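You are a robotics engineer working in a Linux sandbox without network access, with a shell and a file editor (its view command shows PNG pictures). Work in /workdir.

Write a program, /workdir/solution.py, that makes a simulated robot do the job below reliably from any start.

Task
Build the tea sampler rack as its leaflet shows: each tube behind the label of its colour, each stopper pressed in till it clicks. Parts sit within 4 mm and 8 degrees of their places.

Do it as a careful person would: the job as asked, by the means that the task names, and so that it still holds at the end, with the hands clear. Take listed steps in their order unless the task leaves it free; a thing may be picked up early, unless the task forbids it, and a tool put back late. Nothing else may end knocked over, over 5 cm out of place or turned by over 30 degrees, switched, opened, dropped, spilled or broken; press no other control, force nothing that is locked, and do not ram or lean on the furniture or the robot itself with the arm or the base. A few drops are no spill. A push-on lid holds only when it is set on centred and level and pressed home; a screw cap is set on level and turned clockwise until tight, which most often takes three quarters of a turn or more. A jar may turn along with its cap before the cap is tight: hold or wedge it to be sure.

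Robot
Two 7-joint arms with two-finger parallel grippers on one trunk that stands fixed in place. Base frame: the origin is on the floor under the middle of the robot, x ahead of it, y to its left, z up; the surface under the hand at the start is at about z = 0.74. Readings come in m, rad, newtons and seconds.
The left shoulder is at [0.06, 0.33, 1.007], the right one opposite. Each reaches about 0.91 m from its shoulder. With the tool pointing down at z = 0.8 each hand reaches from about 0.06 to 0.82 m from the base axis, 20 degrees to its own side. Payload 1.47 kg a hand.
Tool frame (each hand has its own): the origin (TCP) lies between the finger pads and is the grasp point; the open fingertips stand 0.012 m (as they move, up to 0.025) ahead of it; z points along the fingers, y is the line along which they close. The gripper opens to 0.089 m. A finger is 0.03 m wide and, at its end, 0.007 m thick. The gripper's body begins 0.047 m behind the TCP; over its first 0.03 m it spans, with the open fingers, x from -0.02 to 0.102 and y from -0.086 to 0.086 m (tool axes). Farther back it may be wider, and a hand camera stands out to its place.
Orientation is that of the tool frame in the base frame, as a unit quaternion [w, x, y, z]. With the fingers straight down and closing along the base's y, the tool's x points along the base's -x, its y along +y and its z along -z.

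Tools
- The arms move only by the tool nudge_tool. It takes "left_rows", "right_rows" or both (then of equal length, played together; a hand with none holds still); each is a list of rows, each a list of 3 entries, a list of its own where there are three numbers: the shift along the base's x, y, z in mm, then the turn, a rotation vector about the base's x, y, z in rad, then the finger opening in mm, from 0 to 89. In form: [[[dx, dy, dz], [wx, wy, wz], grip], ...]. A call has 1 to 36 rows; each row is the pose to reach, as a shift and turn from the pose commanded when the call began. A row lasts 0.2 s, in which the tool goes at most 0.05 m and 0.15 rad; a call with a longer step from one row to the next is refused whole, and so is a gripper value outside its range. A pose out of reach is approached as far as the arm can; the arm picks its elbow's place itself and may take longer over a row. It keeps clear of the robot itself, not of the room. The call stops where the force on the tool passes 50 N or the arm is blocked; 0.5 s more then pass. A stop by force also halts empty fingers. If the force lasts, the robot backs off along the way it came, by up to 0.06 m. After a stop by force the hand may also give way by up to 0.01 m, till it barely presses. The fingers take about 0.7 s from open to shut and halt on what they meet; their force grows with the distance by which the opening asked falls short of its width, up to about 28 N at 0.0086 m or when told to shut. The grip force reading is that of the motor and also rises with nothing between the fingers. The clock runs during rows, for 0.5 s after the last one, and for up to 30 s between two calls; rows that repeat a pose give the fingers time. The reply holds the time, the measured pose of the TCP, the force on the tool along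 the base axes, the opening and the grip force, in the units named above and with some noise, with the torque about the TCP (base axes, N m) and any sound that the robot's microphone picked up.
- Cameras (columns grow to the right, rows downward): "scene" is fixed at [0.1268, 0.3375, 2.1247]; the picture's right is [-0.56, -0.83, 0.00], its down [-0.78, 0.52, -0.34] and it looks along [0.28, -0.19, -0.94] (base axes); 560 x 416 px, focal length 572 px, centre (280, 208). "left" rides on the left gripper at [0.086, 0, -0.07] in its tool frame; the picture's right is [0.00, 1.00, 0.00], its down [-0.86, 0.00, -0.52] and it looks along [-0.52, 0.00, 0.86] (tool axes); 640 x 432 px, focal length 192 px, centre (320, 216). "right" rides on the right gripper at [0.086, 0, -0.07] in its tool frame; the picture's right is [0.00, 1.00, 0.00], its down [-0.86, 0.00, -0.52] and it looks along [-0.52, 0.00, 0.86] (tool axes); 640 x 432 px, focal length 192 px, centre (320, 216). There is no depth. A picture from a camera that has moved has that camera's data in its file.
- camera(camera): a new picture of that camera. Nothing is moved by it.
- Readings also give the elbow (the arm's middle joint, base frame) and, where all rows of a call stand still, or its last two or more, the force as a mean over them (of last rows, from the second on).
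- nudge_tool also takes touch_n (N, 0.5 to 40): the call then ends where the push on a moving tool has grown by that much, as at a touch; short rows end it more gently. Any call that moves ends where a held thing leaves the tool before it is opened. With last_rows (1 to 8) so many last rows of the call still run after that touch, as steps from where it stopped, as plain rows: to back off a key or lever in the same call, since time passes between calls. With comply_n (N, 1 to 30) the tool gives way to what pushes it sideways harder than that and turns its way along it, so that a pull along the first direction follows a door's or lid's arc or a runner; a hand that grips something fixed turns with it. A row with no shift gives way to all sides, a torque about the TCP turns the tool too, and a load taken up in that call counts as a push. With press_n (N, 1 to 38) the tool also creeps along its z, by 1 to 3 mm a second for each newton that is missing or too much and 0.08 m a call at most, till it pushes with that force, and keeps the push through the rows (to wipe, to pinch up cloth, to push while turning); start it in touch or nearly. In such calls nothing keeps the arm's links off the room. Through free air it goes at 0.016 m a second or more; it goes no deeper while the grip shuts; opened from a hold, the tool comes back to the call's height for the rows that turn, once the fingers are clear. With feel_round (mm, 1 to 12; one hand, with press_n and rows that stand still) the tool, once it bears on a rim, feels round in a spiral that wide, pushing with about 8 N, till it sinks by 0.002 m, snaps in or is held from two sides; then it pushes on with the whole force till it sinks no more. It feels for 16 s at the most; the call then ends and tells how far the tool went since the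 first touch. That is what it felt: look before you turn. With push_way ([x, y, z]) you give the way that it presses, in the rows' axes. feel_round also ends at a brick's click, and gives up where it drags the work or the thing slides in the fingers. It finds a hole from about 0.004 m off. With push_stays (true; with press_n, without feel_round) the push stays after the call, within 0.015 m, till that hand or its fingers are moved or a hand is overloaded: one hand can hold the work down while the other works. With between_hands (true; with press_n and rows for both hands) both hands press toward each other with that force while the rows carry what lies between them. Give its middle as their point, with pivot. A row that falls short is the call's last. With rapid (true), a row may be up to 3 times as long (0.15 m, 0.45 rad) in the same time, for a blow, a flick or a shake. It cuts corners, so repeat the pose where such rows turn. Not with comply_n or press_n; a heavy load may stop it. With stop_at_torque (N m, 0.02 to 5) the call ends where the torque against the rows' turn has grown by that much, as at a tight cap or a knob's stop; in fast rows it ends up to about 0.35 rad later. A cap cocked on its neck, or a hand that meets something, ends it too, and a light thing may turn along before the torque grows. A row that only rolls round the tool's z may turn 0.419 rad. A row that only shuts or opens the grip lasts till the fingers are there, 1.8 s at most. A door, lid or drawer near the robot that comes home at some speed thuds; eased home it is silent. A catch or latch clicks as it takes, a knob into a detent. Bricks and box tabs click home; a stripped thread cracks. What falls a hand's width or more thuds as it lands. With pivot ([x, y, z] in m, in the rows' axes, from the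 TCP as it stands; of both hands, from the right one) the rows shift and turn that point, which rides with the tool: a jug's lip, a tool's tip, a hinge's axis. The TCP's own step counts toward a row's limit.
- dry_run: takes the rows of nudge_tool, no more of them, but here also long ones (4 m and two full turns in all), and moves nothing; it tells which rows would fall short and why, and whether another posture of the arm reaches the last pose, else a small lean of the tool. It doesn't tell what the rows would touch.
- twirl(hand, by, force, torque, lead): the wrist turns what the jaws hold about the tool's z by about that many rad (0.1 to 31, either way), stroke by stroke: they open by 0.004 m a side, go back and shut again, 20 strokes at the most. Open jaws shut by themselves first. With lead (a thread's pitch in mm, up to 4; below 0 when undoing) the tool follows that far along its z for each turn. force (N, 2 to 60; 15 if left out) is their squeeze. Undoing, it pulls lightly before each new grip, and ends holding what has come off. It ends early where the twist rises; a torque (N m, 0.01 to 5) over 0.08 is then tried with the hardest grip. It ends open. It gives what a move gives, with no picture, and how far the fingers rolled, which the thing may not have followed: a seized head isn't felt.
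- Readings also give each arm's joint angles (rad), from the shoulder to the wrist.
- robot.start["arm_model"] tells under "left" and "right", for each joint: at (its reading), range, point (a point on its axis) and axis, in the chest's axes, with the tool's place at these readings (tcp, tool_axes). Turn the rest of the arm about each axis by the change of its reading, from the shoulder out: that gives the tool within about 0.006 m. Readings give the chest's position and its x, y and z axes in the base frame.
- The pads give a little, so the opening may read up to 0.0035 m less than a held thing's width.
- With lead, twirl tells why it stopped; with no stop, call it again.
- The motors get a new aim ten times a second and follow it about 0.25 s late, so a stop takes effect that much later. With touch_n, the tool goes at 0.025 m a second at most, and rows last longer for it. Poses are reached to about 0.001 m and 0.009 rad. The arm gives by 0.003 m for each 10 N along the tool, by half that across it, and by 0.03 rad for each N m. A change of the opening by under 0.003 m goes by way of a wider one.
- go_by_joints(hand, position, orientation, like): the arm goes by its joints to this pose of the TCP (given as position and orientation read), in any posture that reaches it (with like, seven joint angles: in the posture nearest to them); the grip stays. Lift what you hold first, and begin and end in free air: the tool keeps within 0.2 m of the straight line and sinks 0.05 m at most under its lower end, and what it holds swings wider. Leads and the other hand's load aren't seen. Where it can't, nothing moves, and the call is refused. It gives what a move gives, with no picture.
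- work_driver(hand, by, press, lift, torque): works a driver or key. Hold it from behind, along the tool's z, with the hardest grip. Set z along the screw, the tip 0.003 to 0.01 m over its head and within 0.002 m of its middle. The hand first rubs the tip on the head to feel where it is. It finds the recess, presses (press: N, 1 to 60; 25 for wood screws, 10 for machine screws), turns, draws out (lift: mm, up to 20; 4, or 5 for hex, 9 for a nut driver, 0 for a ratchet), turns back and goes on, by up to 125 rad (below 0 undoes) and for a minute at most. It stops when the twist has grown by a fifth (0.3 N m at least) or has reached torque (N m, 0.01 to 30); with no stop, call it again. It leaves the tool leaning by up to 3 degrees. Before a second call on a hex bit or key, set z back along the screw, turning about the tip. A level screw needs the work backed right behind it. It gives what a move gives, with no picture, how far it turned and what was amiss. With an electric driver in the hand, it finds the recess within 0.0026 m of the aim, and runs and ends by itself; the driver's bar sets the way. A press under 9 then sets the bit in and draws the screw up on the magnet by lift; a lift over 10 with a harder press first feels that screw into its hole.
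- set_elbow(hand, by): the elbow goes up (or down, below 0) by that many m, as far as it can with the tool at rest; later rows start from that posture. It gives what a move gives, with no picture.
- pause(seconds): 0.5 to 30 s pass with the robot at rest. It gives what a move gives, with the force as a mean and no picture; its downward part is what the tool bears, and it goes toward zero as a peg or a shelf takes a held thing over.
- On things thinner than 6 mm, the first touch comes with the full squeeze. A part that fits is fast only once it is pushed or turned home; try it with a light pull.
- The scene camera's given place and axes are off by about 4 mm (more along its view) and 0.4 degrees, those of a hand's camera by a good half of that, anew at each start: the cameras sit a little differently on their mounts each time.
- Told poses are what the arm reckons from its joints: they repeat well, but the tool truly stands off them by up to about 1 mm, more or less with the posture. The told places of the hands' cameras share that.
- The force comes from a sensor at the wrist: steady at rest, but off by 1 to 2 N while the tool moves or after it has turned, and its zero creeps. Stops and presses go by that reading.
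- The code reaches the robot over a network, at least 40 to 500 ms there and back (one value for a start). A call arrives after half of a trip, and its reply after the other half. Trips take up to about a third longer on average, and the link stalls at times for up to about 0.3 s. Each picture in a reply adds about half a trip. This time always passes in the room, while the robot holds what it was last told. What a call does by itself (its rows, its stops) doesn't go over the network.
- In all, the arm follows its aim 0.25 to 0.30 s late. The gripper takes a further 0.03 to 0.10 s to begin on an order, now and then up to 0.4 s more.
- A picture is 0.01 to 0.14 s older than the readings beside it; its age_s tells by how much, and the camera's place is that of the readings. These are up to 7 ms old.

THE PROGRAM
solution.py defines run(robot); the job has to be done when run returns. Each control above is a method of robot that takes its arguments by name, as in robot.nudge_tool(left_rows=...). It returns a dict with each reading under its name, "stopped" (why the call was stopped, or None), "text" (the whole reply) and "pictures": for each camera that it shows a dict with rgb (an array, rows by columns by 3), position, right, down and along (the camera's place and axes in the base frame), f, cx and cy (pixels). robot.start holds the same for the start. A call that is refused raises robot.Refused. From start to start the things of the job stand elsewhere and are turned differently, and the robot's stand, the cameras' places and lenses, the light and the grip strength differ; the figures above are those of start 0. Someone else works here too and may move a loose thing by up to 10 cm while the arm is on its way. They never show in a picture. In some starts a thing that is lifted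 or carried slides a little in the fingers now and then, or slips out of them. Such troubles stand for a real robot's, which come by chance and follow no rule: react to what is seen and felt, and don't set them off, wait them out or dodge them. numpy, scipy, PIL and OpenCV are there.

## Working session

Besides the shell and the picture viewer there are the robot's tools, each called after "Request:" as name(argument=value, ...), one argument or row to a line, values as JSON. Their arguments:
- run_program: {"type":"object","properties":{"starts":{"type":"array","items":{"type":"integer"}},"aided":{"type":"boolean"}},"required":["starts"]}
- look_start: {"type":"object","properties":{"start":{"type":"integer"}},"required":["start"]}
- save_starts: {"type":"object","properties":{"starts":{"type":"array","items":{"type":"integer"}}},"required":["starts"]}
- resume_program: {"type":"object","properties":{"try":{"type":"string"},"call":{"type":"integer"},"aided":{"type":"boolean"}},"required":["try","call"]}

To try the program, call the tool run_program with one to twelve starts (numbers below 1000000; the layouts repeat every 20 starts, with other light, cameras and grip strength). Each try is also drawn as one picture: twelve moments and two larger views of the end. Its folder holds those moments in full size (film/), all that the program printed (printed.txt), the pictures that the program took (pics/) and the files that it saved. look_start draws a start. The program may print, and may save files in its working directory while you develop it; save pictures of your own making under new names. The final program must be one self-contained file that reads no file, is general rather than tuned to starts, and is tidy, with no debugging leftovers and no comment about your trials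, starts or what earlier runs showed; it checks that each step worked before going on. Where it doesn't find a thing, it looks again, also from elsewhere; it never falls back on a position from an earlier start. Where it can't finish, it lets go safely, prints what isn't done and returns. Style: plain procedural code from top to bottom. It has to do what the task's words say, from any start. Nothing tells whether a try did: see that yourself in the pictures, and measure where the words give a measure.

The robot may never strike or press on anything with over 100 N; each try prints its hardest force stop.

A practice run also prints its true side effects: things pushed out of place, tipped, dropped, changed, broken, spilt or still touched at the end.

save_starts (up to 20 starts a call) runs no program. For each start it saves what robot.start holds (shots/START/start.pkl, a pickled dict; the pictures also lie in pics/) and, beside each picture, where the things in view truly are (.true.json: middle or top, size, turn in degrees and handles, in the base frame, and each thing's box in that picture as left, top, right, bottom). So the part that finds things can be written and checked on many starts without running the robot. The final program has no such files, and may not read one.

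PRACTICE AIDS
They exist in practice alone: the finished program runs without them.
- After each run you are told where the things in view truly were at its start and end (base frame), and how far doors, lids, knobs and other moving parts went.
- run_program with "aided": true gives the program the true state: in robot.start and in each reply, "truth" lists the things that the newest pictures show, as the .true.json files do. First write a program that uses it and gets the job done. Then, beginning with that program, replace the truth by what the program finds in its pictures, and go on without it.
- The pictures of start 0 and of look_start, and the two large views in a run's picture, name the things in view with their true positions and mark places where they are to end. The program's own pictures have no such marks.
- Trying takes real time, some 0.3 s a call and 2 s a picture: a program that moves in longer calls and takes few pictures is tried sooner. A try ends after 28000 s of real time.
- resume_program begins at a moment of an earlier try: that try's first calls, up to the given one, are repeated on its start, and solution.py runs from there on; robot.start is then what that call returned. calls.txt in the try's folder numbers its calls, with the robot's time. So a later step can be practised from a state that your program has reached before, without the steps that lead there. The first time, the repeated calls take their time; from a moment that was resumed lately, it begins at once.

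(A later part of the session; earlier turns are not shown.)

```bash
cd /workdir; sed -n 1,330p dev/p4_task.py
```

```text
# ---------------------------------------------------------------- looking the table over

def overview(robot):
    """Views of the whole table from both hands; each time from other places."""
    places = OVERVIEWS[state["overviews"] % len(OVERVIEWS)]
    state["overviews"] += 1
    views = []
    for hand in sorted(SIDE, key=lambda h: SIDE[h] * state["aim"][h]["point"][1]):
        park(robot, OTHER[hand])
        for x, y, yaw in places:
            go_over(robot, hand, np.array([x, SIDE[hand] * y, 1.06]), SIDE[hand] * yaw)
            views.append(look(robot, hand))
    return views


def look_from(robot, hand, point, turn):
    """A view from this point, or from as near to it as the hand gets, with the wrist turned by this much."""
    point = within_reach(hand, point, 0.04)
    yaw = bearing(hand, point) + SIDE[hand] * turn
    while crowding(placed(hand_points(0.089), (point, yaw, 0.0)), all_but(None)) > 0.5 and point[2] < 1.05:
        point = within_reach(hand, point + 0.02 * UP, 0.04)
    go_over(robot, hand, point, yaw)
    return look(robot, hand)


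def look_at_rack(robot, hand):
    park(robot, OTHER[hand])
    return [look_from(robot, hand, at_height(on_part(state["foot"], along, 0), z), turn)
            for turn, z, along in ((0.7, 0.92, 0.04), (1.6, 1.0, 0.0), (2.7, 0.92, -0.04))]


def nearer_hand(point):
    return max(SIDE, key=lambda hand: min(spare_reach(hand, point), 0.35))


def best_fit(views, guesses):
    fits = [fit(views, guess) for guess in guesses]
    fits = [part for part in fits if part["agree"] > 0.4]
    return max(fits, key=lambda part: part["agree"] + 2 * part["score"], default=None)


def fit_rack(views, foot):
    """Takes the rack's place from its uppermost flat part; False if that is not about where this foot would have it."""
    before, state["foot"] = state["foot"], foot
    guide = [part for part in rack_parts() if part["kind"] in HOLES][-1]
    top = guide["origin"][2] + SIZE[guide["kind"]][2]
    found = fit([without(view, rack_parts(), top) for view in views], guide)
    note("rack", guide["kind"], np.round(1000 * (found["origin"] - guide["origin"])[:2], 1), "%.2f deg" % np.degrees(wrap(yaw_of(found) - yaw_of(guide))), "agree %.2f of %d" % (found["agree"], found["sought"]))  #D
    state["foot"] = make_part("foot", at_height(found["origin"], TABLE), yaw_of(found)) if found["agree"] > 0.55 else before
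    return found["agree"] > 0.55


def find_rack(views):
    if RAIL_STEP not in state["built"]:
        found = best_fit(views, scan_for_slab(views, "foot"))
        if found is None and state["foot"] is None:
            raise Trouble("the rack's foot is not to be seen")
        if state["foot"] is None or (found and found["agree"] > 0.55):
            state["foot"] = found
    elif not fit_rack(views, state["foot"]):
        yaw = yaw_of(state["foot"])
        for guess in scan_for_slab(views, "rail", TABLE + SEAT["rail"]):
            if fit_rack(views, make_part("foot", at_height(guess["origin"], TABLE), yaw + wrap(yaw_of(guess) - yaw, np.pi))):
                break


def among_slabs(views):
    return [{**view, "slabs": [part for part in all_but(None) if part["kind"] in HOLES]} for view in views]


def sits_in_place(views, kind, slot):
    seat = seat_of(kind, slot)
    if kind == "rail":
        found = fit(views, seat, np.eye(6))
        note("seated rail", np.round(1000 * (corners(found) - corners(seat))[[0, -1]], 1).tolist(), "agree %.2f" % found["agree"])  #D
        return found["agree"] > 0.5 and abs(corners(found) - corners(seat))[:, 2].max() < 0.006
    if kind == "tube":
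        vote = band_votes(views, seat, [part for part in rack_parts() if part["kind"] == kind], [seat["colour"]])[0]
        note("seated tube", seat["colour"], "vote %.2f" % vote)  #D
        return vote > 0.2
    found = refine(among_slabs(views), seat, (0.003, 0.003, 0.009))
    note("seated", kind, np.round(1000 * (found["origin"] - seat["origin"]), 1), "score %.2f" % found["score"])  #D
    return found["score"] > 0.2 and abs(found["origin"][2] - seat["origin"][2]) < 0.006


def check_rack(robot):
    """Strikes off what close views do not show in its place, and returns them; what carries a later part is sound if that is."""
    views = look_at_rack(robot, nearer_hand(state["foot"]["origin"]))
    fit_rack(views, state["foot"])
    for kind, slot in state["built"][::-1]:
        covers = {"post": [RAIL_STEP], "rail": [("tube", at) for at in SOCKETS], "tube": [("stopper", slot)], "stopper": []}[kind]
        if not set(covers) & set(state["built"]) and not sits_in_place(views, kind, slot):
            print(f"A {kind} is not seen in its place.")
            state["built"].remove((kind, slot))
            state["surveyed"] = False
    return views


def missing_parts():
    missing = [seat_of(*step) for step in steps_left()]
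    for part in state["loose"]:
        match = next((other for other in missing if alike(part, other)), None)
        missing = [other for other in missing if other is not match]
    return missing


def find_stray(views, like, area, least):
    """The likeliest pose in which a part like this one rests on the table or on other parts, or None."""
    others = all_but(like)
    confusing = {"post": ("post", "rail", "block"), "rail": ("tube", "block")}.get(like["kind"], (like["kind"],))
    views = among_slabs([without(view, [part for part in others if part["kind"] in confusing], margin=0.005) for view in views])
    for found in scan_for_strays(views, like, area):
        points, middle = corners(found), middle_of(found)
        height = points[:, 2].min() - TABLE
        resting = -0.012 < min([height] + [abs(distance_to(other, points)).min() for other in others]) < 0.012
        apart = all(distance_to(other, middle) > 0.003 for other in others)
        note("stray?", like["kind"], like.get("colour"), np.round(middle, 3), "tilt %.0f" % np.degrees(np.arccos(found["axes"][2, 2])), "score %.2f" % found["score"], resting, apart)  #D
        if found["score"] > least and resting and apart and all(np.linalg.norm(middle - spot) > 0.02 for spot in state["bare spots"]):
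            return {**found, "colour": like.get("colour"), "stray": True}
    return None


def survey(robot):
    """Finds the rack and all loose parts; those that do not stand as they stood count as strays."""
    views = overview(robot)
    find_rack(views)
    state["labels"] = state["labels"] or read_labels(views, state["foot"])
    close_views = check_rack(robot) if state["built"] else []
    known = [part for part in state["loose"] if "stray" not in part]
    first_time = not state["table spots"]
    open_views = [without(view, rack_parts()) for view in views]
    state["loose"] = find_block(open_views)
    for kind in ("rail", "stopper", "post"):
        wanted = sum(step[0] == kind for step in steps_left())
        if wanted:
            open_views = [without(view, all_but(None)) for view in views]
            if kind == "rail":
                found = list(filter(None, [best_fit(open_views, scan_for_slab(open_views, kind))]))
            else:
                found = [fit(open_views, part) for part in scan_for_upright(open_views, kind) if part["score"] > 0.4]
            state["loose"] += [part for part in found if first_time or any(
                alike(part, other) and np.linalg.norm(part["origin"] - other["origin"]) < 0.008 for other in known)][:wanted]
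    if first_time:
        state["back"] = max(corners(part)[:, 0].max() for part in all_but(None)) + 0.01
        state["table spots"] = [at_height(part["origin"], TABLE) for part in all_but(None)]
    for like in missing_parts():
        state["loose"] += filter(None, [find_stray(views + close_views, like, WORK_AREA, 0.2)])
    note("survey", state["labels"], [(p["kind"][:4], p.get("colour", ""), np.round(p["origin"][:2], 3).tolist(), round(float(p.get("score", 0)), 2), "S" * ("stray" in p)) for p in state["loose"]])  #D


def calibrate_on_foot(robot, hand):
    views = look_at_rack(robot, hand)
    foot = fit(views, state["foot"])
    if foot["agree"] < 0.15:
        raise Trouble("the rack's foot is not where it was")
    state["foot"] = calibrate(hand, views, foot)
    state["calibrated"].add(hand)
    note("calibrated", hand, np.round(1000 * state["correction"][hand], 1), "agree %.2f" % fit(views, state["foot"])["agree"])  #D


# ---------------------------------------------------------------- picking up

def jaw_gap(kind):
    return SIZE[kind][1] + 0.02


def hover_height(kind):
    """How far the hand rises from a grasp till its fingertips are well over the part."""
    return SIZE[kind][2] - GRASP[kind] + (0.085 if kind == "rail" else 0.05)


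def resting_lean(kind, up):
    """The lean at which to let go of a part whose axis lies so in the tool frame, and a cost for how well it then stands.

    A part that cannot be turned upright in one go is laid on its side."""
    standing = np.arctan2(up[0], -up[2])
    lean = np.clip(standing, LEAST_LEAN, MOST_LEAN[kind])
    if abs(lean - standing) <= RIGHTS_ITSELF[kind]:
        return lean, 0.5 * abs(lean - standing) / RIGHTS_ITSELF[kind]
    lying = standing - np.sign(standing) * np.pi / 2
    lean = np.clip(lying, LEAST_LEAN, MOST_LEAN[kind])
    return lean, 3 + 4 * abs(lean - lying)


def grasp_poses(part):
    """Pairs of pose and cost: from straight above, or for a stray at any lean that keeps the fingers off the table."""
    kind, axis = part["kind"], part["axes"][:, 2]
    if "stray" not in part:
        yaws = yaws_along(yaw_of(part), np.pi if kind == "rail" or "hole" in part else np.pi / 12)
        return [((on_part(part, 0, 0, GRASP[kind]), yaw, 0.0), 0.0) for yaw in yaws]
    hull, tip = hand_points(SIZE[kind][1]), fingertip(SIZE[kind][1])
    choices = []
    for yaw, lean in product(yaws_along(yaw_of(part), np.pi / 6 if kind != "rail" and abs(axis[2]) > 0.98 else np.pi),
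                             np.arange(LEAST_LEAN, 1.0, 0.087)):
        axes = tool_axes(yaw, lean)
        resting, cost = resting_lean(kind, axis @ axes)
        lowest = (hull @ axes[2]).min()
        for along, aside in product((0, -1, 1), repeat=2):
            point = on_part(part, 0, 0, GRASP[kind] - 0.014) + axes @ [along * (0.04 if kind == "rail" else 0.007), aside * 0.006, -tip]
            overlap = min(0.011, (point[2] + lowest - TABLE - 0.0012) / np.cos(lean))
            if overlap > 0.0035:
                extra = abs(lean) + 0.5 * abs(resting) + 100 * (0.011 - overlap) + abs(along) + 0.6 * abs(aside)
                choices.append(((point + overlap * axes[:, 2], yaw, lean), cost + extra))
    return choices


def plan_grasp(hand, part):
    return best_pose(hand, grasp_poses(part), jaw_gap(part["kind"]), all_but(part), hover_height(part["kind"]))


def refit_tube(view, tube):
    """Places the tubes by the block that they stand in, and makes sure of this one's colour."""
    block = next(part for part in state["loose"] if part["kind"] == "block")
    tubes = [part for part in state["loose"] if "hole" in part]
    found = fit([without(view, tubes, TABLE + SIZE["block"][2])], block)
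    note("block", np.round(1000 * (found["origin"] - block["origin"])[:2], 1), "agree %.2f of %d" % (found["agree"], found["sought"]))  #D
    if found["agree"] < 0.7:
        found = next(iter(find_block([without(view, rack_parts())])), found)
        if found["agree"] < 0.7:
            return False
    block.update(found)
    for other in tubes:
        other.update(tube_in(block, other["hole"]))
    votes = band_votes([view], tube, tubes, COLOURS)
    note("votes", tube["colour"], np.round(votes, 2))  #D
    return votes[list(COLOURS).index(tube["colour"])] > max(0.1, 0.7 * votes.max())


def refit(view, part):
    """Corrects a loose part's place from a close view, searching round about if it was moved; False if it is not seen."""
    kind = part["kind"]
    if "hole" in part:
        return refit_tube(view, part)
    if "stray" in part:
        score = fit([view], part)["agree"] if kind == "rail" else score_of(among_slabs([view]), part)
        note("stray score %.2f" % score)  #D
        return score > 0.12
    view = without(view, [other for other in all_but(part) if other["kind"] in (kind, "foot", "block", "tube")])
    if kind == "tube":
        found = refine([view], part, (0.007, 0.007, 0))
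        note("free tube", np.round(1000 * (found["origin"] - part["origin"])[:2], 1), "score %.2f" % found["score"])  #D
        part.update(found)
        return part["score"] > 0.15
    for search in (False, True):
        if not search:
            guesses = [part]
        elif kind == "rail":
            guesses = scan_for_slab([view], kind)
        else:
            guesses = scan_for_upright([view], kind, (part["origin"] - 0.13, part["origin"] + 0.13))
        for guess in guesses:
            found = fit([view], guess)
            note(kind, "search" if search else "", np.round(1000 * (found["origin"] - part["origin"])[:2], 1), "agree %.2f of %d" % (found["agree"], found["sought"]), "" if kind == "rail" else "score %.2f" % score_of([view], found))  #D
            if found["agree"] > 0.6 if kind == "rail" else score_of([view], found) > (0.75 if search else 0.45):
                part.update(found)
                return True
    return False


def take_hold(robot, hand, part):
    """Shuts the fingers on a loose part after a look from above and another from between them."""
    kind = part["kind"]
    rise = hover_height(kind) * UP
    park(robot, OTHER[hand])
    state["aim"][hand]["grip"] = jaw_gap(kind)
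    for _ in range(4):
        (point, yaw, lean), cost = plan_grasp(hand, part)
        if cost > 10:
            raise Trouble(f"the {hand} hand cannot get at the {kind}")
        go_over(robot, hand, point + rise, yaw, lean)
        if not refit(look(robot, hand), part):
            raise Trouble(f"the {kind} is not where it was")
        pose = min((pose for pose, _ in grasp_poses(part)),
                   key=lambda pose: np.linalg.norm(pose[0] - point) + abs(pose[1] - yaw) + abs(pose[2] - lean))
        if np.linalg.norm(pose[0] - point) < 0.008 and abs(pose[1] - yaw) < 0.1:
            break
    else:
        raise Trouble(f"the {kind} is seen in a new place each time")
    note("pick", kind, hand, "turn %.2f lean %.2f cost %.2f" % (wrist_turn(hand, point, yaw), lean, cost), state["reply"][hand + "_joint angles"])  #D
    lift_elbow(robot, hand)
    aimed_at = part["origin"]
    check_move(hand, travel(robot, hand, [(pose[0] + 0.7 * rise, *pose[1:]), pose], 0.005, touch_n=5))
    if not refit(look(robot, hand), part) or np.linalg.norm(part["origin"] - aimed_at) > 0.006:
        raise Trouble(f"the {kind} is not between the fingers")
    set_grip(robot, hand, 0.0)
    note("opening", opening(hand))  #D
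    state["loose"] = [other for other in state["loose"] if other is not part]
    if "hole" in part:
        state["taken"][part["colour"]] = part["hole"]
    if abs(opening(hand) - SIZE[kind][1]) > 0.004:
        raise Trouble(f"the fingers did not close on the {kind}")
    point, axes = tool_pose(hand)
    up = part["axes"][:, 2] @ axes
    state["held"] = {**make_part(kind, (part["origin"] - point) @ axes * [1, 0, 1], 0.0, np.arctan2(up[0], up[2])),
                     "hand": hand, "colour": part.get("colour")}


def pick_up(robot, hand, part):
    take_hold(robot, hand, part)
    check_move(hand, travel(robot, hand, [aimed_pose(hand, 0.04)], 0.015))


# ---------------------------------------------------------------- setting down and fitting in

def holding_pose(origin, yaw):
    """The hand's pose that has the held part ready to be let go, with its origin here."""
    lean, _ = resting_lean(state["held"]["kind"], state["held"]["axes"][:, 2])
    return origin - tool_axes(yaw, lean) @ state["held"]["origin"], yaw, lean


def place_yaws(seat):
    """Along the rack; for a post any that keeps the camera on the side where it sees the foot."""
    if seat["kind"] != "post":
        return yaws_along(yaw_of(seat), np.pi)
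    outward = unit(seat["origin"] - state["foot"]["origin"])
    return [yaw for yaw in yaws_along(yaw_of(seat), np.pi / 12) if heading(yaw) @ outward > 0.1]


def plan_place(hand, seat):
    kind = seat["kind"]
    choices = [((on_part(seat, 0, 0, GRASP[kind]), yaw, 0.0), 0.0) for yaw in place_yaws(seat)]
    return best_pose(hand, choices, SIZE[kind][1] + 0.014, all_but(None), DEPTH[kind] + 0.04)


def listen(hand, reply):
    state["clicked"] |= "snap" in str(reply.get("heard"))
    if opening(hand) < SIZE[state["held"]["kind"]][1] - 0.012:
        check_move(hand, reply)
```

```bash
cd /workdir; sed -n 331,620p dev/p4_task.py; cat dev/log.py
```

```text
def lower(robot, origin, yaw, force):
    """Lowers the held part toward this place till it meets something; tells how far above it stopped."""
    hand = state["held"]["hand"]
    point, yaw, lean = holding_pose(origin, yaw)
    sag = placed(state["held"]["origin"], aimed_pose(hand)) - held_parts(hand)[0]["origin"]
    reply = travel(robot, hand, [(point + sag * [0.5, 0.5, 0], yaw, lean)], 0.0025, touch_n=force)
    listen(hand, reply)
    note("lower", np.round(1000 * (held_parts(hand)[0]["origin"] - origin), 1), "sag", np.round(1000 * sag[:2], 1), reply[hand + "_force"], bool(reply["stopped"]), reply.get("heard"))  #D
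    return held_parts(hand)[0]["origin"][2] - origin[2]


def feel_in(robot, hand):
    """Leans the held part on the rim that stopped it and, only if it does bear there, feels round for the hole."""
    unloaded = state["reply"][hand + "_force"][2]
    reply = send(robot, hand, [aimed_pose(hand, -depth) for depth in (0.001, 0.002, 0.0025, 0.0025)])
    listen(hand, reply)
    note("lean", reply[hand + "_force"], reply[hand + "_position"])  #D
    if reply[hand + "_force"][2] - unloaded > 3 and not state["clicked"]:
        reply = send(robot, hand, [aimed_pose(hand)] * 3, press_n=10, feel_round=3, push_way=[0, 0, -1])
        listen(hand, reply)
        note("feel", str(reply["stopped"])[30:80], reply.get("heard"), [v for k, v in reply.items() if "first touch" in k])  #D


def let_go(robot):
    hand, kind = state["held"]["hand"], state["held"]["kind"]
    state["held"] = None
    set_grip(robot, hand, SIZE[kind][1] + 0.014)
    travel(robot, hand, [aimed_pose(hand, hover_height(kind))], 0.02)
    if np.linalg.norm(tool_pose(hand)[0] - aimed_pose(hand)[0]) > 0.002:  # pressing shifts the commanded pose
        state["aim"][hand]["point"] = tool_pose(hand)[0]


def push_home(robot, slot, yaw):
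    """Pushes the held part down into its seat, a stopper till it clicks, lets go and checks how it sits."""
    hand, kind = state["held"]["hand"], state["held"]["kind"]
    seat = seat_of(kind, slot)
    goal = seat["origin"] - 0.002 * UP
    state["clicked"] = False
    for force in (7, 9, 11) if kind == "stopper" else (4, 4, 4):
        short = lower(robot, goal, yaw, force) - 0.002
        if short > 0.003 and not state["clicked"]:
            feel_in(robot, hand)
            origin = held_parts(hand)[0]["origin"]
            short, goal = origin[2] - seat["origin"][2], at_height(origin, goal[2])
        if state["clicked"] or (short < 0.003 and kind != "stopper"):
            break
    home = state["clicked"] or short < 0.003
    if home or (kind == "stopper" and short < DEPTH[kind] - 0.002):  # pulled back, it would lift its tube
        let_go(robot)
    if not home:
        raise Trouble(f"the {kind} does not go in")
    view = look(robot, hand)
    truth_note(hand, seat)  #D
    if not sits_in_place([view], kind, slot):
        raise Trouble(f"the {kind} does not sit in its place")
    state["built"].append((kind, slot))


def fit_in(robot, slot):
    """Carries the held part over its seat, aims it by a look at the rack from there, and pushes it home."""
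    hand, kind = state["held"]["hand"], state["held"]["kind"]
    (_, yaw, _), cost = plan_place(hand, seat_of(kind, slot))
    for _ in range(4):
        aimed = seat_of(kind, slot)
        origin = aimed["origin"] + (DEPTH[kind] + 0.015) * UP
        if kind == "rail":  # it would hide the foot
            aside = 0.07 * aimed["axes"][:, 1]
            origin = at_height(origin - np.sign(aside[0]) * aside, CRUISE)
        point, yaw, lean = holding_pose(origin, yaw)
        go_over(robot, hand, within_reach(hand, point, 0.004), yaw, lean)
        view = look(robot, hand)
        truth_note(hand)  #D
        if not fit_rack([without(view, held_parts(hand))], state["foot"]):
            raise Trouble("the rack is not where it was")
        seat = seat_of(kind, slot)
        yaw += wrap(yaw_of(seat) - yaw_of(aimed))
        if np.linalg.norm(seat["origin"] - aimed["origin"]) < 0.005:
            break
    if kind == "rail":
        go_over(robot, hand, *holding_pose(seat["origin"] + (DEPTH[kind] + 0.015) * UP, yaw))
    note("place", kind, hand, "turn %.2f cost %.2f" % (wrist_turn(hand, seat["origin"], yaw), cost), state["reply"][hand + "_joint angles"])  #D
    lower(robot, seat["origin"] + (DEPTH[kind] + 0.004) * UP, yaw, 4)
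    push_home(robot, slot, yaw)


def plan_set_down(takers):
    """A free place amid those where parts have stood, which one of these hands reaches, and the yaw to set the held part there."""
    held = state["held"]
    hand, kind = held["hand"], held["kind"]
    stood = np.array(state["table spots"])
    spots = np.concatenate([(stood[:, None] + share * (stood - stood[:, None])).reshape(-1, 3) for share in (0.25, 0.5)])
    spots = 0.02 * np.unique(np.round(spots / 0.02), axis=0) * [1, 1, 0] + TABLE * UP
    body = placed(corners(held), holding_pose(np.zeros(3), 0.0))
    lift = -body[:, 2].min() * UP
    choices = []
    for yaw in np.arange(12) * np.pi / 6:
        points = spots[:, None] + placed(corners(held), holding_pose(lift, yaw))
        room = np.min([distance_to(other, points) for other in all_but(None)] + [distance_to_leaflet(points)], axis=(0, 2))
        for spot, gap in zip(spots, room):
            spare = max(spare_reach(taker, spot + 0.2 * UP) for taker in takers)
            cost = 40 * max(0, 0.07 - gap) + 100 * max(0, 0.03 - spare) + 2 * np.linalg.norm(spot - tool_pose(hand)[0])
            point, _, lean = holding_pose(spot + lift, yaw)
            choices += [((point, y, lean), cost + 0.1 * abs(y - aimed_pose(hand)[1])) for y in yaw + 2 * np.pi * np.arange(-2, 2) if gap > 0.01]
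    pose, cost = best_pose(hand, choices, jaw_gap(kind), all_but(None), hover_height(kind))
    note("set down", kind, np.round(pose[0], 3), "turn %.2f lean %.2f cost %.2f" % (wrist_turn(hand, pose[0], pose[1]), pose[2], cost))  #D
    return placed(held["origin"], pose), pose[1]


def set_down(robot, takers):
    """Puts the held part on the table, upright if it can be turned so, and returns it as a loose part."""
    hand = state["held"]["hand"]
    origin, yaw = plan_set_down(takers)
    point, yaw, lean = holding_pose(origin + 0.012 * UP, yaw)
    if abs(lean - aimed_pose(hand)[2]) > 0.4:
        over = (point, yaw, min(lean, aimed_pose(hand)[2], key=abs))
        go_over(robot, hand, at_height(point, clear_heights(hand, [over])[0]), *over[1:])
    go_over(robot, hand, point, yaw, lean)
    lower(robot, origin - 0.004 * UP, yaw, 3)
    part = {key: held_parts(hand)[0][key] for key in ("kind", "origin", "axes", "colour")}
    state["loose"].append(part)
    let_go(robot)
    if abs(lean) > 0.4:
        upright = (aimed_pose(hand)[0], yaw, 0.0)
        go_over(robot, hand, at_height(upright[0], clear_heights(hand, [upright])[0]), yaw)
    return part


def stand_on_table(part):
    part.update(make_part(part["kind"], at_height(part["origin"], TABLE), yaw_of(part)))
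    part.pop("stray", None)


# ---------------------------------------------------------------- the job

def inspect(robot, part):
    """Finds how a stray lies from three close views."""
    point = at_height(middle_of(part), CRUISE + 0.025)
    hand = nearer_hand(point)
    park(robot, OTHER[hand])
    state["aim"][hand]["grip"] = 0.06
    turns = sorted((0.5, 1.7, 2.9), reverse=bool(wrist_turn(hand, point, aimed_pose(hand)[1]) > 1.7))
    views = [look_from(robot, hand, point, turn) for turn in turns]
    truth_note(hand, None, True)  #D
    found = find_stray(views, part, (point - 0.08, point + 0.08), 0.5)
    if found is None:
        state["bare spots"].append(middle_of(part))
        raise Trouble(f"there is no {part['kind']} where one seemed to be")
    part.update(found)
    height = corners(part)[:, 2].min() - TABLE
    if height < 0.003:
        part["origin"] = part["origin"] - height * UP


def brush_clear(robot, part):
    """Rolls a stray that is hemmed in toward free room, under the tips of the shut fingers."""
    others, body = all_but(part), corners(part)

    def hemmed_in(shift):
        gaps = [distance_to(other, body + shift).min() for other in others] + [distance_to_leaflet(body + shift).min()]
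        inward = np.linalg.norm(middle_of(part) + shift - np.mean(state["table spots"], axis=0))
        return np.exp(-np.array(gaps) / 0.02).sum() + 2 * inward

    way = min((heading(angle) for angle in np.arange(24) * np.pi / 12), key=lambda way: hemmed_in(0.005 * way) + hemmed_in(0.02 * way))
    low, high, radius, _ = ROUND.get(part["kind"], [(0.0, 0.01, 0.005, None)])[0]
    choices = []
    for yaw, lean, share in product(yaws_along(0.0, np.pi / 12), (0.0, LEAST_LEAN, 0.4), (0.5, 0.15, 0.85)):
        axes = tool_axes(yaw, lean)
        point = on_part(part, 0, 0, low + share * (high - low)) - (radius + fingertip(0.0)) * axes[:, 2]
        choices.append(((point, yaw, lean), 4 * abs(lean) + abs(share - 0.5) + 2 * abs(way @ axes[:, 1])))
    plans = {hand: best_pose(hand, choices, 0.0, others, 0.04) for hand in SIDE}
    hand = min(SIDE, key=lambda h: plans[h][1])
    (point, yaw, lean), cost = plans[hand]
    note("brush", hand, np.round(way, 2), np.round(point, 3), "yaw %.2f lean %.2f cost %.2f" % (yaw, lean, cost))  #D
    if cost > 10:
        raise Trouble(f"no hand gets at the {part['kind']}")
    park(robot, OTHER[hand])
    state["aim"][hand]["grip"] = 0.0
    go_over(robot, hand, point + 0.025 * UP, yaw, lean)
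    if travel(robot, hand, [(point - 0.005 * UP, yaw, lean)], 0.0025, touch_n=3)["stopped"]:
        point = aimed_pose(hand, -0.001)[0]
        stroke = min(0.014 / max(abs(way @ tool_axes(yaw)[:, 1]), 0.1), 0.03) * way
        travel(robot, hand, [(point, yaw, lean)], 0.002)
        follow(robot, hand, [(point + share * stroke + max(share - 1, 0) * 0.015 * UP, yaw, lean) for share in (0.2, 0.45, 0.7, 1, 1.3, 1.6)])
    travel(robot, hand, [aimed_pose(hand, 0.04)], 0.015)
    part["origin"] = part["origin"] + 0.02 * way


def retrieve(robot, part):
    """Takes a part that is not as it should be one step toward standing on the table or sitting in the rack."""
    inspect(robot, part)
    kind, upright = part["kind"], part["axes"][2, 2]
    for slot in [slot for step_kind, slot in steps_left() if step_kind == kind]:
        seat = seat_of(kind, slot)
        miss = part["origin"] - seat["origin"]
        if kind == "stopper" and upright > 0.9 and np.hypot(*miss[:2]) < 0.007 and abs(miss[2]) < DEPTH[kind] + 0.004:
            part.update(seat, origin=at_height(seat["origin"], middle_of(part)[2] - SIZE[kind][2] / 2))
            del part["stray"]
            hand = min(SIDE, key=lambda h: plan_grasp(h, part)[1])
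            take_hold(robot, hand, part)
            return push_home(robot, slot, aimed_pose(hand)[1])
        if alike(part, seat) and upright > 0.99 and np.linalg.norm(miss) < 0.006 and (kind != "rail" or steps_left()[0] == RAIL_STEP):
            state["loose"] = [other for other in state["loose"] if other is not part]
            return state["built"].append((kind, slot))
    if upright > (0.999 if kind == "rail" else 0.97) and middle_of(part)[2] < TABLE + SIZE[kind][2] / 2 + 0.004:
        part["origin"] = middle_of(part)
        return stand_on_table(part)
    costs = {hand: plan_grasp(hand, part)[1] for hand in SIDE}
    if min(costs.values()) > 10:
        return brush_clear(robot, part)
    pick_up(robot, min(SIDE, key=costs.get), part)
    set_down(robot, SIDE)["stray"] = True


def build_in(robot, kind, slot):
    """Fetches a part with a hand that reaches its seat, passing it across the table if need be, and fits it in."""
    seat = seat_of(kind, slot)
    parts = [part for part in state["loose"] if alike(part, seat)]
    if not parts:
        raise Trouble(f"no loose {kind} is to be seen")
    placing = {hand: plan_place(hand, seat)[1] + 0.3 * (hand != state["last hand"]) for hand in SIDE}
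    choices = [(plan_grasp(hand, part)[1] + min(placing[hand], 5 + placing[OTHER[hand]]), hand, part) for hand in SIDE for part in parts]
    _, hand, part = min(choices, key=lambda choice: choice[0])
    pick_up(robot, hand, part)
    if placing[hand] > 5 + placing[OTHER[hand]]:
        hand = OTHER[hand]
        part = set_down(robot, [hand])
        stand_on_table(part)
        pick_up(robot, hand, part)
    state["last hand"] = hand
    fit_in(robot, slot)


def back_off(robot):
    """After a mishap: frees empty fingers, and rises straight up."""
    for hand in SIDE:
        if not held_parts(hand) and opening(hand) < 0.035:
            set_grip(robot, hand, opening(hand) + 0.014)
        point, yaw, lean = aimed_pose(hand)
        height = clear_heights(hand, [aimed_pose(hand)])[0]
        if height > point[2]:
            travel(robot, hand, [(at_height(point, height), yaw, lean)], 0.015)


def next_move(robot):
    """Does the one thing that is due now."""
    strays = [part for part in state["loose"] if "stray" in part]
    if state["held"]:
        set_down(robot, SIDE)["stray"] = True
    elif not state["surveyed"]:
        survey(robot)
        for hand in sorted(set(SIDE) - state["calibrated"]):
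            calibrate_on_foot(robot, hand)
        state["surveyed"] = True
    elif strays:
        retrieve(robot, strays[0])
    else:
        note("==", *steps_left()[0], "t=%.0f" % state["reply"]["t"])  #D
        build_in(robot, *steps_left()[0])
        if not steps_left():
            check_rack(robot)


def run(robot):
    state.update({"correction": {hand: np.zeros(6) for hand in SIDE}, "calibrated": set(), "white": {}, "overviews": 0,
                  "surveyed": False, "foot": None, "labels": None, "back": 0.55, "table spots": [], "bare spots": [],
                  "built": [], "loose": [], "taken": {}, "held": None, "awkward": [], "last hand": None, "clicked": False})
    start_arms(robot)
    most_built, moves_in_vain = 0, 0
    while steps_left() and moves_in_vain < 20:
        if dev_stop(): break  #D
        try:
            next_move(robot)
        except (Trouble, robot.Refused) as trouble:
            print(f"Trouble: {trouble}.")
            state["surveyed"] = False
            back_off(robot)
        if _dev.pop("dropped", 0): moves_in_vain = 0  #D
        moves_in_vain = 0 if len(state["built"]) > most_built else moves_in_vain + 1
        most_built = max(most_built, len(state["built"]))
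    try:
        if state["held"]:
            set_down(robot, SIDE)
        for hand in SIDE:
            park(robot, hand)
    except (Trouble, robot.Refused) as trouble:
        print(f"Trouble: {trouble}.")
    print("Not done: " + ", ".join(kind for kind, _ in steps_left()) if steps_left() else "The rack is built.")


# ---- DEV HARNESS ----
import pickle as _pickle, time as _time, builtins as _b
DROPS = {"post": 3, "rail": 1, "tube": 2, "stopper": 0}
LAST_STEP = 5
TIME_OUT = 1300
_dev = {}
def note(*a):
    if 'nf' not in _dev: _dev['nf'] = open('notes.txt', 'w')
    _b.print('[%d]' % _dev.get('n', 0), *a, file=_dev['nf'], flush=True)
def print(*a):
    note('PRINT', *a)
    s = ' '.join(map(str, a))[:70]
    if 'slipped' not in s or not any(DROPS.values()): _b.print('[%d]' % _dev.get('n', 0), s)
def dev_stop():
    return len(state['built']) >= LAST_STEP or state['reply']['t'] > TIME_OUT
def truth_note(hand, seat=None, everything=False):
    tr = _dev.get('truth')
    if not tr: return
    if everything:
        P = tool_pose(hand)[0]
        note('TRUTH', [(t['name'][-7:], t['centre'], t['tilt']) for t in tr if t.get('tilt') or np.hypot(*(t['centre'] - P)[:2]) < 0.03]); return
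    p = seat or held_parts(hand)[0]
    c = middle_of(p)
    ts = [t for t in tr if t['name'].endswith(p['kind'])]
    if not ts: return
    t = min(ts, key=lambda t: np.linalg.norm(c - t['centre']))
    e = 1000 * (np.array(t['centre']) - c)
    note('TRUTH', 'seat' if seat else 'held', p['kind'], np.round(e if seat else e @ tool_pose(hand)[1], 1), 'tilt', t['tilt'], 'thought %.0f' % np.degrees(np.arccos(min(1, p['axes'][2, 2]))))
class _Logged:
    def __init__(self, robot):
        self._r = robot; self.start = robot.start; self.Refused = robot.Refused
        self.f = open('log.pkl', 'wb'); _dev['n'] = 0
        _dev['rng'] = np.random.default_rng(int(robot.start['pictures']['left']['rgb'].sum()))
        _dev['left'] = dict(DROPS)
        self._dump('start', {}, robot.start)
    def _dump(self, name, kw, r):
        r = dict(r); r['pictures'] = {c: {**p, 'rgb': cv2.imencode('.png', p['rgb'])[1]} for c, p in r.get('pictures', {}).items()}
        if name == 'camera':
            r['state'] = {k: v for k, v in state.items() if k != 'reply'}
            _dev['truth'] = r.get('truth')
        _pickle.dump((name, kw, r), self.f); self.f.flush()
    def _maybe_drop(self, name, fn, kw):
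        h = state.get('held')
        if name == 'nudge_tool' and h and _dev.get('carrying') and _dev['left'][h['kind']] and set(kw) == {h['hand'] + '_rows'}:
            key = h['hand'] + '_rows'; rows = kw[key]
            if len(rows) > 8 and _dev['rng'].random() < 0.8:
                k = int(_dev['rng'].integers(1, len(rows) - 1)); _dev['left'][h['kind']] -= 1; _dev['dropped'] = 1
                wide = 1000 * SIZE[h['kind']][1] + 8
                fn(**{key: rows[:k] + [[a, b, wide] for a, b, _ in rows[k:k + 3]]})
                r = dict(fn(**{key: [[[0, 0, 0], [0, 0, 0], 0.0]]})); r['stopped'] = 'DEV DROP'
                note('DEV DROP', h['kind'], h['colour'], 'step', _dev.get('step'), 'row', k, 'of', len(rows), np.round(state['aim'][h['hand']]['point'] + 0.001 * np.array(rows[k][0]) - GRASP[h['kind']] * UP, 3))
                return r
        return fn(**kw)
    def __getattr__(self, name):
        fn = getattr(self._r, name)
        def call(**kw):
            r = self._maybe_drop(name, fn, kw); _dev['n'] += 1
            self._dump(name, kw, r)
            if r.get('heard') or r.get('stopped'): note('   t=%s heard=%s stopped=%s' % (r.get('t'), r.get('heard'), str(r.get('stopped'))[:80]))
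            return r
        return call
_fit_in = fit_in
def fit_in(robot, slot):
    _dev['carrying'] = True
    try: _fit_in(robot, slot)
    finally: _dev['carrying'] = False
_lower = lower
def lower(robot, origin, yaw, force):
    if not _dev.get('carrying') and _dev.get('truth'): look(robot, state['held']['hand']); truth_note(state['held']['hand'])
    return _lower(robot, origin, yaw, force)
_run = run
def run(robot):
    t0 = _time.time()
    try:
        _run(_Logged(robot))
    finally:
        _b.print('built %d, t=%.0f, real %.0f s' % (len(state.get('built', [])), state['reply']['t'], _time.time() - t0))
```

```bash
cd /workdir/runs; wc -l 012_start*/notes.txt; cut -c1-230 012_start0/notes.txt | head -120
```

```text
   242 012_start0/notes.txt
   182 012_start13/notes.txt
   181 012_start18/notes.txt
   129 012_start2/notes.txt
   195 012_start3/notes.txt
   141 012_start8/notes.txt
  1070 total
[11] survey ['red', 'cream', 'green', 'yellow', 'blue'] [('bloc', '', [0.509, 0.295], 0.0, ''), ('tube', 'red', [0.51, 0.228], 0.7, ''), ('tube', 'cream', [0.471, 0.279], 0.89, ''), ('tube', 'green', [0.535, 0.283], 0.76, ''), ('t
[17] calibrated left [ 1.   2.4  3.4 -1.1  0.4 -1.6] agree 1.00
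[24] calibrated right [-1.2 -1.5 -2.4  0.5 -1.6  0. ] agree 1.00
[24] == post (-0.1185, 0.0) t=53
[27] post  [-3.5 -1.1] agree 1.00 of 95 score 1.00
[27] pick post right turn 1.61 lean 0.00 cost 0.03 [0.035, -0.188, 0.002, 2.553, 0.002, 0.782, -1.531]
[29] post  [ 0.3 -0.4] agree 0.97 of 101 score 1.00
[30] opening 0.016
[31] DEV DROP post None step None row 1 of 19 [ 0.423 -0.318  0.782]
[32]    t=70.5 heard=None stopped=DEV DROP
[32] PRINT Trouble: the post slipped out of the fingers.
[43] stray? post None [ 0.425 -0.317  0.779] tilt 4 score 0.99 True True
[43] survey ['red', 'cream', 'green', 'yellow', 'blue'] [('bloc', '', [0.509, 0.297], 0.0, ''), ('tube', 'red', [0.51, 0.231], 0.7, ''), ('tube', 'cream', [0.471, 0.282], 0.96, ''), ('tube', 'green', [0.534, 0.286], 0.77, ''), ('t
[50] TRUTH [('ck post', [0.425, -0.317, 0.779], 0)]
[50] stray? post None [ 0.424 -0.318  0.765] tilt 179 score 1.00 False True
[50] stray? post None [ 0.424 -0.318  0.764] tilt 179 score 1.00 False True
[50] stray? post None [ 0.424 -0.318  0.764] tilt 179 score 1.00 False True
[50] stray? post None [ 0.424 -0.318  0.764] tilt 180 score 1.00 False True
[50] stray? post None [ 0.424 -0.318  0.764] tilt 179 score 1.00 False True
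[50] stray? post None [ 0.384 -0.294  0.89 ] tilt 23 score 0.33 False True
[50] stray? post None [ 0.463 -0.303  0.885] tilt 25 score 0.33 False True
[50] PRINT Trouble: there is no post where one seemed to be.
[59] stray? post None [ 0.424 -0.317  0.779] tilt 2 score 0.99 True True
[59] stray? post None [0.729 0.228 0.784] tilt 124 score 0.71 False True
[59] stray? post None [0.725 0.227 0.789] tilt 56 score 0.70 False True
[59] stray? post None [0.461 0.049 0.746] tilt 127 score 0.68 False False
[59] stray? post None [0.68  0.327 0.814] tilt 62 score 0.52 False True
[59] stray? post None [ 0.599 -0.334  0.754] tilt 51 score 0.44 False False
[59] stray? post None [0.745 0.382 0.768] tilt 126 score 0.41 True True
[59] survey ['red', 'cream', 'green', 'yellow', 'blue'] [('bloc', '', [0.509, 0.297], 0.0, ''), ('tube', 'red', [0.51, 0.231], 0.77, ''), ('tube', 'cream', [0.471, 0.282], 0.95, ''), ('tube', 'green', [0.535, 0.286], 0.78, ''), ('
[65] TRUTH []
[65] stray? post None [0.74  0.311 0.801] tilt 169 score 0.50 False True
[65] stray? post None [0.733 0.311 0.827] tilt 7 score 0.49 False True
[65] stray? post None [0.743 0.312 0.794] tilt 167 score 0.46 False True
[65] stray? post None [0.715 0.377 0.794] tilt 12 score 0.46 False True
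[65] stray? post None [0.714 0.377 0.795] tilt 12 score 0.46 False True
[65] stray? post None [0.714 0.376 0.797] tilt 12 score 0.46 False True
[65] stray? post None [0.714 0.376 0.797] tilt 12 score 0.45 False True
[65] stray? post None [0.73  0.434 0.777] tilt 156 score 0.31 True True
[65] PRINT Trouble: there is no post where one seemed to be.
[75] stray? post None [ 0.425 -0.318  0.764] tilt 180 score 1.00 False True
[75] stray? post None [0.703 0.228 0.821] tilt 70 score 0.64 False True
[75] stray? post None [0.719 0.227 0.793] tilt 57 score 0.63 False True
[75] stray? post None [0.717 0.225 0.794] tilt 56 score 0.63 False True
[75] stray? post None [0.723 0.23  0.787] tilt 125 score 0.62 False True
[75] stray? post None [0.733 0.2   0.777] tilt 127 score 0.60 True True
[75] survey ['red', 'cream', 'green', 'yellow', 'blue'] [('bloc', '', [0.509, 0.297], 0.0, ''), ('tube', 'red', [0.509, 0.231], 0.7, ''), ('tube', 'cream', [0.471, 0.281], 0.94, ''), ('tube', 'green', [0.534, 0.285], 0.74, ''), ('
[82] TRUTH []
[82] stray? post None [0.714 0.249 0.783] tilt 22 score 0.72 True True
[85] stray score 0.20
[85] pick post left turn 1.42 lean -0.00 cost 5.04 [0.311, 0.771, -0.286, 1.229, 0.216, 1.175, -1.84]
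[86]    t=241.0 heard=None stopped=stopped in row 4 (left hand): the force on the tool changed by as much as was as
[86] PRINT Trouble: the left hand was stopped: stopped in row 4 (left hand): the force on the tool changed by as much as was asked; the commanded pose now lies on the row's line, as far along as the tool got.
[96] stray? post None [ 0.424 -0.317  0.779] tilt 5 score 0.99 True True
[96] stray? post None [0.463 0.052 0.756] tilt 106 score 0.73 True False
[96] stray? post None [0.734 0.174 0.783] tilt 127 score 0.52 False True
[96] stray? post None [0.701 0.201 0.811] tilt 59 score 0.51 False True
[96] stray? post None [0.694 0.233 0.803] tilt 53 score 0.50 False True
[96] stray? post None [0.815 0.228 0.731] tilt 123 score 0.48 False True
[96] stray? post None [0.708 0.217 0.804] tilt 122 score 0.46 False True
[96] stray? post None [0.768 0.135 0.745] tilt 43 score 0.42 False True
[96] stray? post None [0.701 0.243 0.835] tilt 60 score 0.38 False True
[96] stray? post None [0.668 0.236 0.858] tilt 52 score 0.35 False True
[96] stray? post None [ 0.643 -0.314  0.715] tilt 127 score 0.27 False True
[96] survey ['red', 'cream', 'green', 'yellow', 'blue'] [('bloc', '', [0.509, 0.297], 0.0, ''), ('tube', 'red', [0.509, 0.231], 0.72, ''), ('tube', 'cream', [0.471, 0.282], 0.95, ''), ('tube', 'green', [0.534, 0.286], 0.75, ''), (
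[96] == post (-0.1185, 0.0) t=258
[99] post  [ 0.1 -0.1] agree 1.00 of 95 score 1.00
[99] pick post right turn 1.55 lean 0.00 cost 0.04 [-0.052, -0.38, 0.564, 2.672, 0.283, 0.817, -1.813]
[101] post  [0.5 0.1] agree 0.95 of 101 score 0.96
[102] opening 0.016
[106] TRUTH held post [ 0.3  0.4 -0.4] tilt 1 thought 0
[106] rack foot [-0.3  0.5] 0.15 deg agree 1.00 of 115
[106] place post right turn 1.61 cost 0.06 [-0.028, -0.11, 0.691, 2.552, 0.122, 0.672, -1.623]
[107] lower [-0.4 -0.8 -0.1] sag [0.7 0.4] [-0.1, 0.1, 0.0] False None
[108]    t=299.3 heard=None stopped=stopped in row 10 (right hand): the force on the tool changed by as much as was 
[108] lower [0.5 0.4 2. ] sag [0.8 1. ] [0.6, -0.2, 0.4] True None
[111] TRUTH seat post [0.3 0.6 0. ] tilt 0 thought 0
[111] seated post [ 0.5  0.3 -0.4] score 0.98
[111] == post (0.1185, 0.0) t=302
[111] PRINT Trouble: no loose post is to be seen.
[128] rack foot [0.3 0.3] -0.03 deg agree 1.00 of 350
[128] seated post [0.  0.4 0. ] score 1.00
[128] stray? post None [0.45  0.032 0.734] tilt 149 score 0.79 False True
[128] stray? post None [0.451 0.023 0.742] tilt 131 score 0.77 False False
[128] stray? post None [0.46  0.049 0.744] tilt 127 score 0.71 False False
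[128] stray? post None [0.699 0.236 0.803] tilt 48 score 0.54 False True
[128] stray? post None [0.722 0.107 0.776] tilt 118 score 0.45 True True
[128] survey ['red', 'cream', 'green', 'yellow', 'blue'] [('bloc', '', [0.509, 0.297], 0.0, ''), ('tube', 'red', [0.51, 0.231], 0.78, ''), ('tube', 'cream', [0.471, 0.282], 0.95, ''), ('tube', 'green', [0.535, 0.286], 0.79, ''), (
[134] TRUTH []
[134] stray? post None [0.711 0.141 0.804] tilt 78 score 0.52 False True
[134] stray? post None [0.712 0.178 0.781] tilt 158 score 0.50 True True
[134] stray? post None [0.703 0.056 0.809] tilt 16 score 0.50 False True
[134] stray? post None [0.712 0.178 0.78 ] tilt 159 score 0.50 True True
[134] stray? post None [0.703 0.056 0.808] tilt 17 score 0.50 False True
[134] stray? post None [0.703 0.056 0.808] tilt 17 score 0.49 False True
[134] stray? post None [0.708 0.114 0.802] tilt 100 score 0.48 False True
[134] stray? post None [0.716 0.174 0.787] tilt 158 score 0.48 True True
[134] stray? post None [0.705 0.096 0.759] tilt 157 score 0.39 False True
[134] stray? post None [0.72  0.086 0.751] tilt 156 score 0.39 False True
[134] stray? post None [0.71  0.113 0.796] tilt 33 score 0.36 False True
[134] PRINT Trouble: there is no post where one seemed to be.
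[150] rack foot [0.3 0.4] -0.10 deg agree 1.00 of 336
[150] seated post [0.1 0.5 0.2] score 1.00
[150] stray? post None [0.462 0.052 0.755] tilt 105 score 0.72 True False
[150] stray? post None [0.462 0.048 0.745] tilt 125 score 0.65 False False
[150] stray? post None [0.705 0.207 0.808] tilt 57 score 0.64 False True
[150] stray? post None [0.714 0.216 0.801] tilt 57 score 0.60 False True
[150] stray? post None [0.664 0.302 0.879] tilt 58 score 0.59 False True
[150] stray? post None [0.692 0.234 0.801] tilt 56 score 0.57 False True
[150] stray? post None [0.724 0.07  0.781] tilt 124 score 0.49 False True
[150] stray? post None [0.679 0.304 0.866] tilt 59 score 0.42 False True
[150] stray? post None [ 0.614 -0.365  0.733] tilt 118 score 0.30 False True
[150] stray? post None [ 0.624 -0.274  0.749] tilt 58 score 0.25 False False
[150] stray? post None [ 0.532 -0.206  0.732] tilt 128 score 0.19 False True
[150] survey ['red', 'cream', 'green', 'yellow', 'blue'] [('bloc', '', [0.509, 0.297], 0.0, ''), ('tube', 'red', [0.51, 0.231], 0.7, ''), ('tube', 'cream', [0.471, 0.281], 0.94, ''), ('tube', 'green', [0.534, 0.285], 0.75, ''), ('
[150] == post (0.1185, 0.0) t=407
[150] PRINT Trouble: no loose post is to be seen.
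[166] rack foot [ 0.7 -0.1] -0.04 deg agree 1.00 of 336
[166] seated post [0.  0.4 0.2] score 1.00
[166] stray? post None [0.464 0.053 0.759] tilt 96 score 0.77 True False
```

```bash
cd /workdir/dev; cat off.py data.py show.py calls.py t19.py
```

```text
import sys, numpy as np, cv2, pickle
from data import *
src=''.join(open('/workdir/dev/'+f).read() for f in ('p0_head.py','p1_motion.py','p2_vision.py','p3_plan.py','p4_task.py'))
exec(compile(src,'sol','exec'),globals())
RUNS=['005_start%d'%i for i in (7,11,18,5,19,8)]
def reset():
    state.clear(); state.update(correction={h:np.zeros(6) for h in SIDE},white={})
def views(d):
    reset(); out=[]
    for i,h,pic,last,truth in shots(d):
        state['reply']=last
        v=develop(pic,h); v['hand']=h; v['truth']=truth; v['raw']=pic['rgb']; v['last']=last; out.append(v)
    return out
def u8(m,s=255): 
    m=np.clip(np.nan_to_num(m,nan=0.25*255/s)*s,0,255).astype(np.uint8)
    return m if m.ndim==3 else np.dstack([m]*3)
def overlay(v,parts,size=60,zoom=5,centre=None,img=None):
    c=project(v,on_part(parts[0],0,0,SIZE[parts[0]['kind']][2]/2)) if centre is None else np.array(centre)
    M=np.array([[zoom,0,zoom*(size/2-c[0])],[0,zoom,zoom*(size/2-c[1])]],float)
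    im=cv2.warpAffine(np.clip(v['raw']*1.4,0,255).astype(np.uint8) if img is None else img,M,(size*zoom,size*zoom),flags=cv2.INTER_CUBIC)
    for p in parts:
        P,N=outline(v,p)
        for q in project(v,P[~np.isnan(N[:,0])]): cv2.circle(im,tuple(np.round(M@[*q,1]).astype(int)),1,(0,255,0),-1)
        if 1:
            for q in find_edges(v,p,0.0015)[1]: cv2.circle(im,tuple(np.round(M@[*q,1]).astype(int)),1,(0,0,255),-1)
    return im
def tp(t,kind):
    c=np.array(t['centre']); return make_part(kind,[c[0],c[1],t['foot_top_z'][0]],np.radians(t['yaw']))
def calibrated(d):
    vs=views(d); foot=fit(vs[:2],scan_for_slab(vs[:2],'foot')[0])
    for h,ix in (('left',[0,2,3,4]),('right',[1,10,11,12])):
        calibrate(h,[vs[i] for i in ix],foot)
    for v in vs: place_camera(v,state['correction'][v['hand']])
    return vs
def replay(d):
    """yields (call index, view) with the program's state restored as at that picture"""
    last=None; out={}
    for i,(n,kw,r) in enumerate(load(d)):
        if 'left_position' in r: last=r
        if n=='camera': out[i]=(kw['camera'],r,last)
    return out
def restore(rec):
    import copy
    h,r,last=rec; state.clear(); state.update(copy.deepcopy(r['state'])); state['reply']=last; state.setdefault('taken',{}); state.setdefault('bare spots',[])
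    v=develop(r['pictures'][h],h); v.update(hand=h,truth=r.get('truth'),raw=r['pictures'][h]['rgb'],last=last); return v
def note(*a): print(*a)
_dev={}
import pickle, cv2, numpy as np, glob
def load(d):
    out=[]
    with open(f'/workdir/runs/{d}/log.pkl','rb') as f:
        while True:
            try: n,kw,r=pickle.load(f)
            except Exception: break
            for c,p in r['pictures'].items(): p['rgb']=cv2.imdecode(p['rgb'],cv2.IMREAD_UNCHANGED)
            out.append((n,kw,r))
    return out
def shots(d):
    """(index, hand, picture, last move reply, truth)"""
    res=[];last=None
    for i,(n,kw,r) in enumerate(load(d)):
        if 'left_position' in r: last=r
        if n=='camera': res.append((i,kw['camera'],r['pictures'][kw['camera']],last,r.get('truth')))
    return res
def sheet(ims,cols,out='/workdir/tmp/m.png',labels=None):
    H=max(i.shape[0] for i in ims);W=max(i.shape[1] for i in ims)
    ims=[cv2.copyMakeBorder(np.ascontiguousarray(i[:,:,::-1]),0,H-i.shape[0],0,W-i.shape[1],0) for i in ims]
    if labels:
        for i,l in zip(ims,labels): cv2.putText(i,str(l),(3,14),0,0.5,(0,0,255),1,cv2.LINE_AA)
    while len(ims)%cols: ims.append(np.zeros_like(ims[0]))
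    cv2.imwrite(out,np.vstack([np.hstack(ims[i:i+cols]) for i in range(0,len(ims),cols)]))
from off import *
ims=[];lab=[]
for a in sys.argv[1:]:
    d,ix=a.split(':'); R=replay(d)
    for i in ix.split(','):
        i=max(k for k in R if k<=int(i)); ims.append(np.clip(R[i][1]['pictures'][R[i][0]]['rgb']*1.15,0,255).astype(np.uint8)[:370]); lab.append(f'{d}:{i}')
sheet(ims,2,labels=lab)
import sys
from data import *
d,a,b=sys.argv[1],int(sys.argv[2]),int(sys.argv[3])
L=load(d)
for i in range(a,min(b+1,len(L))):
    n,kw,r=L[i]
    if n=='camera': print(i,'camera',kw['camera']); continue
    h=kw.get('hand') or ('left' if 'left_rows' in kw else 'right'); rows=kw.get(h+'_rows',[])
    print(i,n,h,len(rows),[np.round(x,2).tolist() for x in rows[-1]] if rows else '',{k:v for k,v in kw.items() if 'rows' not in k and k!='hand'},'->',r.get(h+'_position'),r.get(h+'_force'),r.get(h+'_opening'),r.get(h+'_joint angles') if len(sys.argv)>4 else '',[(k[:50],str(v)[:70]) for k,v in r.items() if not k.startswith(('left_','right_','chest')) and k not in('text','pictures','truth','stopped')])
from off import *
import off
import time
C=pickle.load(open('cases.pkl','rb'))
_n=note
for c in C:
    T=np.array(c['t']['centre'])
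    if T[0]>0.8: continue
    off.note=lambda *a:None
    vs=[restore(r) for r in c['recs']]
    # known things from the truth
    tr={}
    for r in c['ov']+c['recs']:
        for t in r[1]['truth']: tr[(t['name'],tuple(np.round(np.array(t['centre'])/0.004)))]=t
    state['loose']=[]
    for t in tr.values():
        k=t['name'].split()[-1]
        if k in SIZE and k!='foot' and t['tilt']<3 and np.linalg.norm(np.array(t['centre'])-T)>0.005:
            o=np.array(t['centre']); 
            if k=='block': o[2]=TABLE+0.014
            state['loose'].append({**make_part(k,o-SIZE[k][2]/2*UP,np.radians(t['yaw'])),'colour':t['name'].split()[0] if k=='tube' else None})
    like={'kind':c['kind'],'colour':c['colour']}
    t0=time.time(); p=find_stray(vs,like,(T-0.03,T+0.03) ,SEEN[c['kind']]+0.15); t1=time.time()
    if p is None: print(c['run'][9:],c['kind'],c['t']['tilt'],'NONE'); continue
    h=corners(p)[:,2].min()-TABLE
    if h<0.003: p['origin']=p['origin']-h*UP
    state['loose'].append(p)
    plans={h:plan_grasp(h,p) for h in SIDE}; hand=min(SIDE,key=lambda h:plans[h][1]); pose,cost=plans[hand]; t2=time.time()
    A=tool_axes(*pose[1:]); up=p['axes'][:,2]@A
    state['held']={**make_part(c['kind'],(p['origin']-pose[0])@A*[1,0,1],0.0,np.arctan2(up[0],up[2])),'hand':hand}
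    state['loose'].pop(); state['aim'][hand].update(point=pose[0],yaw=pose[1],lean=pose[2])
    room=min(distance_to(o,placed(hand_points(jaw_gap(c['kind'])),pose)).min() for o in all_but(None))
    L=[]
    off.note=lambda *a:L.extend(a)
    plan_set_down(SIDE); t3=time.time()
    print(c['run'][9:],c['colour'] or c['kind'],c['t']['tilt'],'err %.0f'%(1000*np.linalg.norm(middle_of(p)-T)),'sc %.2f'%p['score'],hand,'cost %.1f lean %.2f turn %.1f tip %.0f room %.0f'%(cost,pose[2],wrist_turn(hand,pose[0],pose[1]),1000*(placed(hand_points(SIZE[c['kind']][1]),pose)[:,2].min()-TABLE),1000*room),'|',L[-1],'| %.1f %.1f %.1f'%(t1-t0,t2-t1,t3-t2))
```

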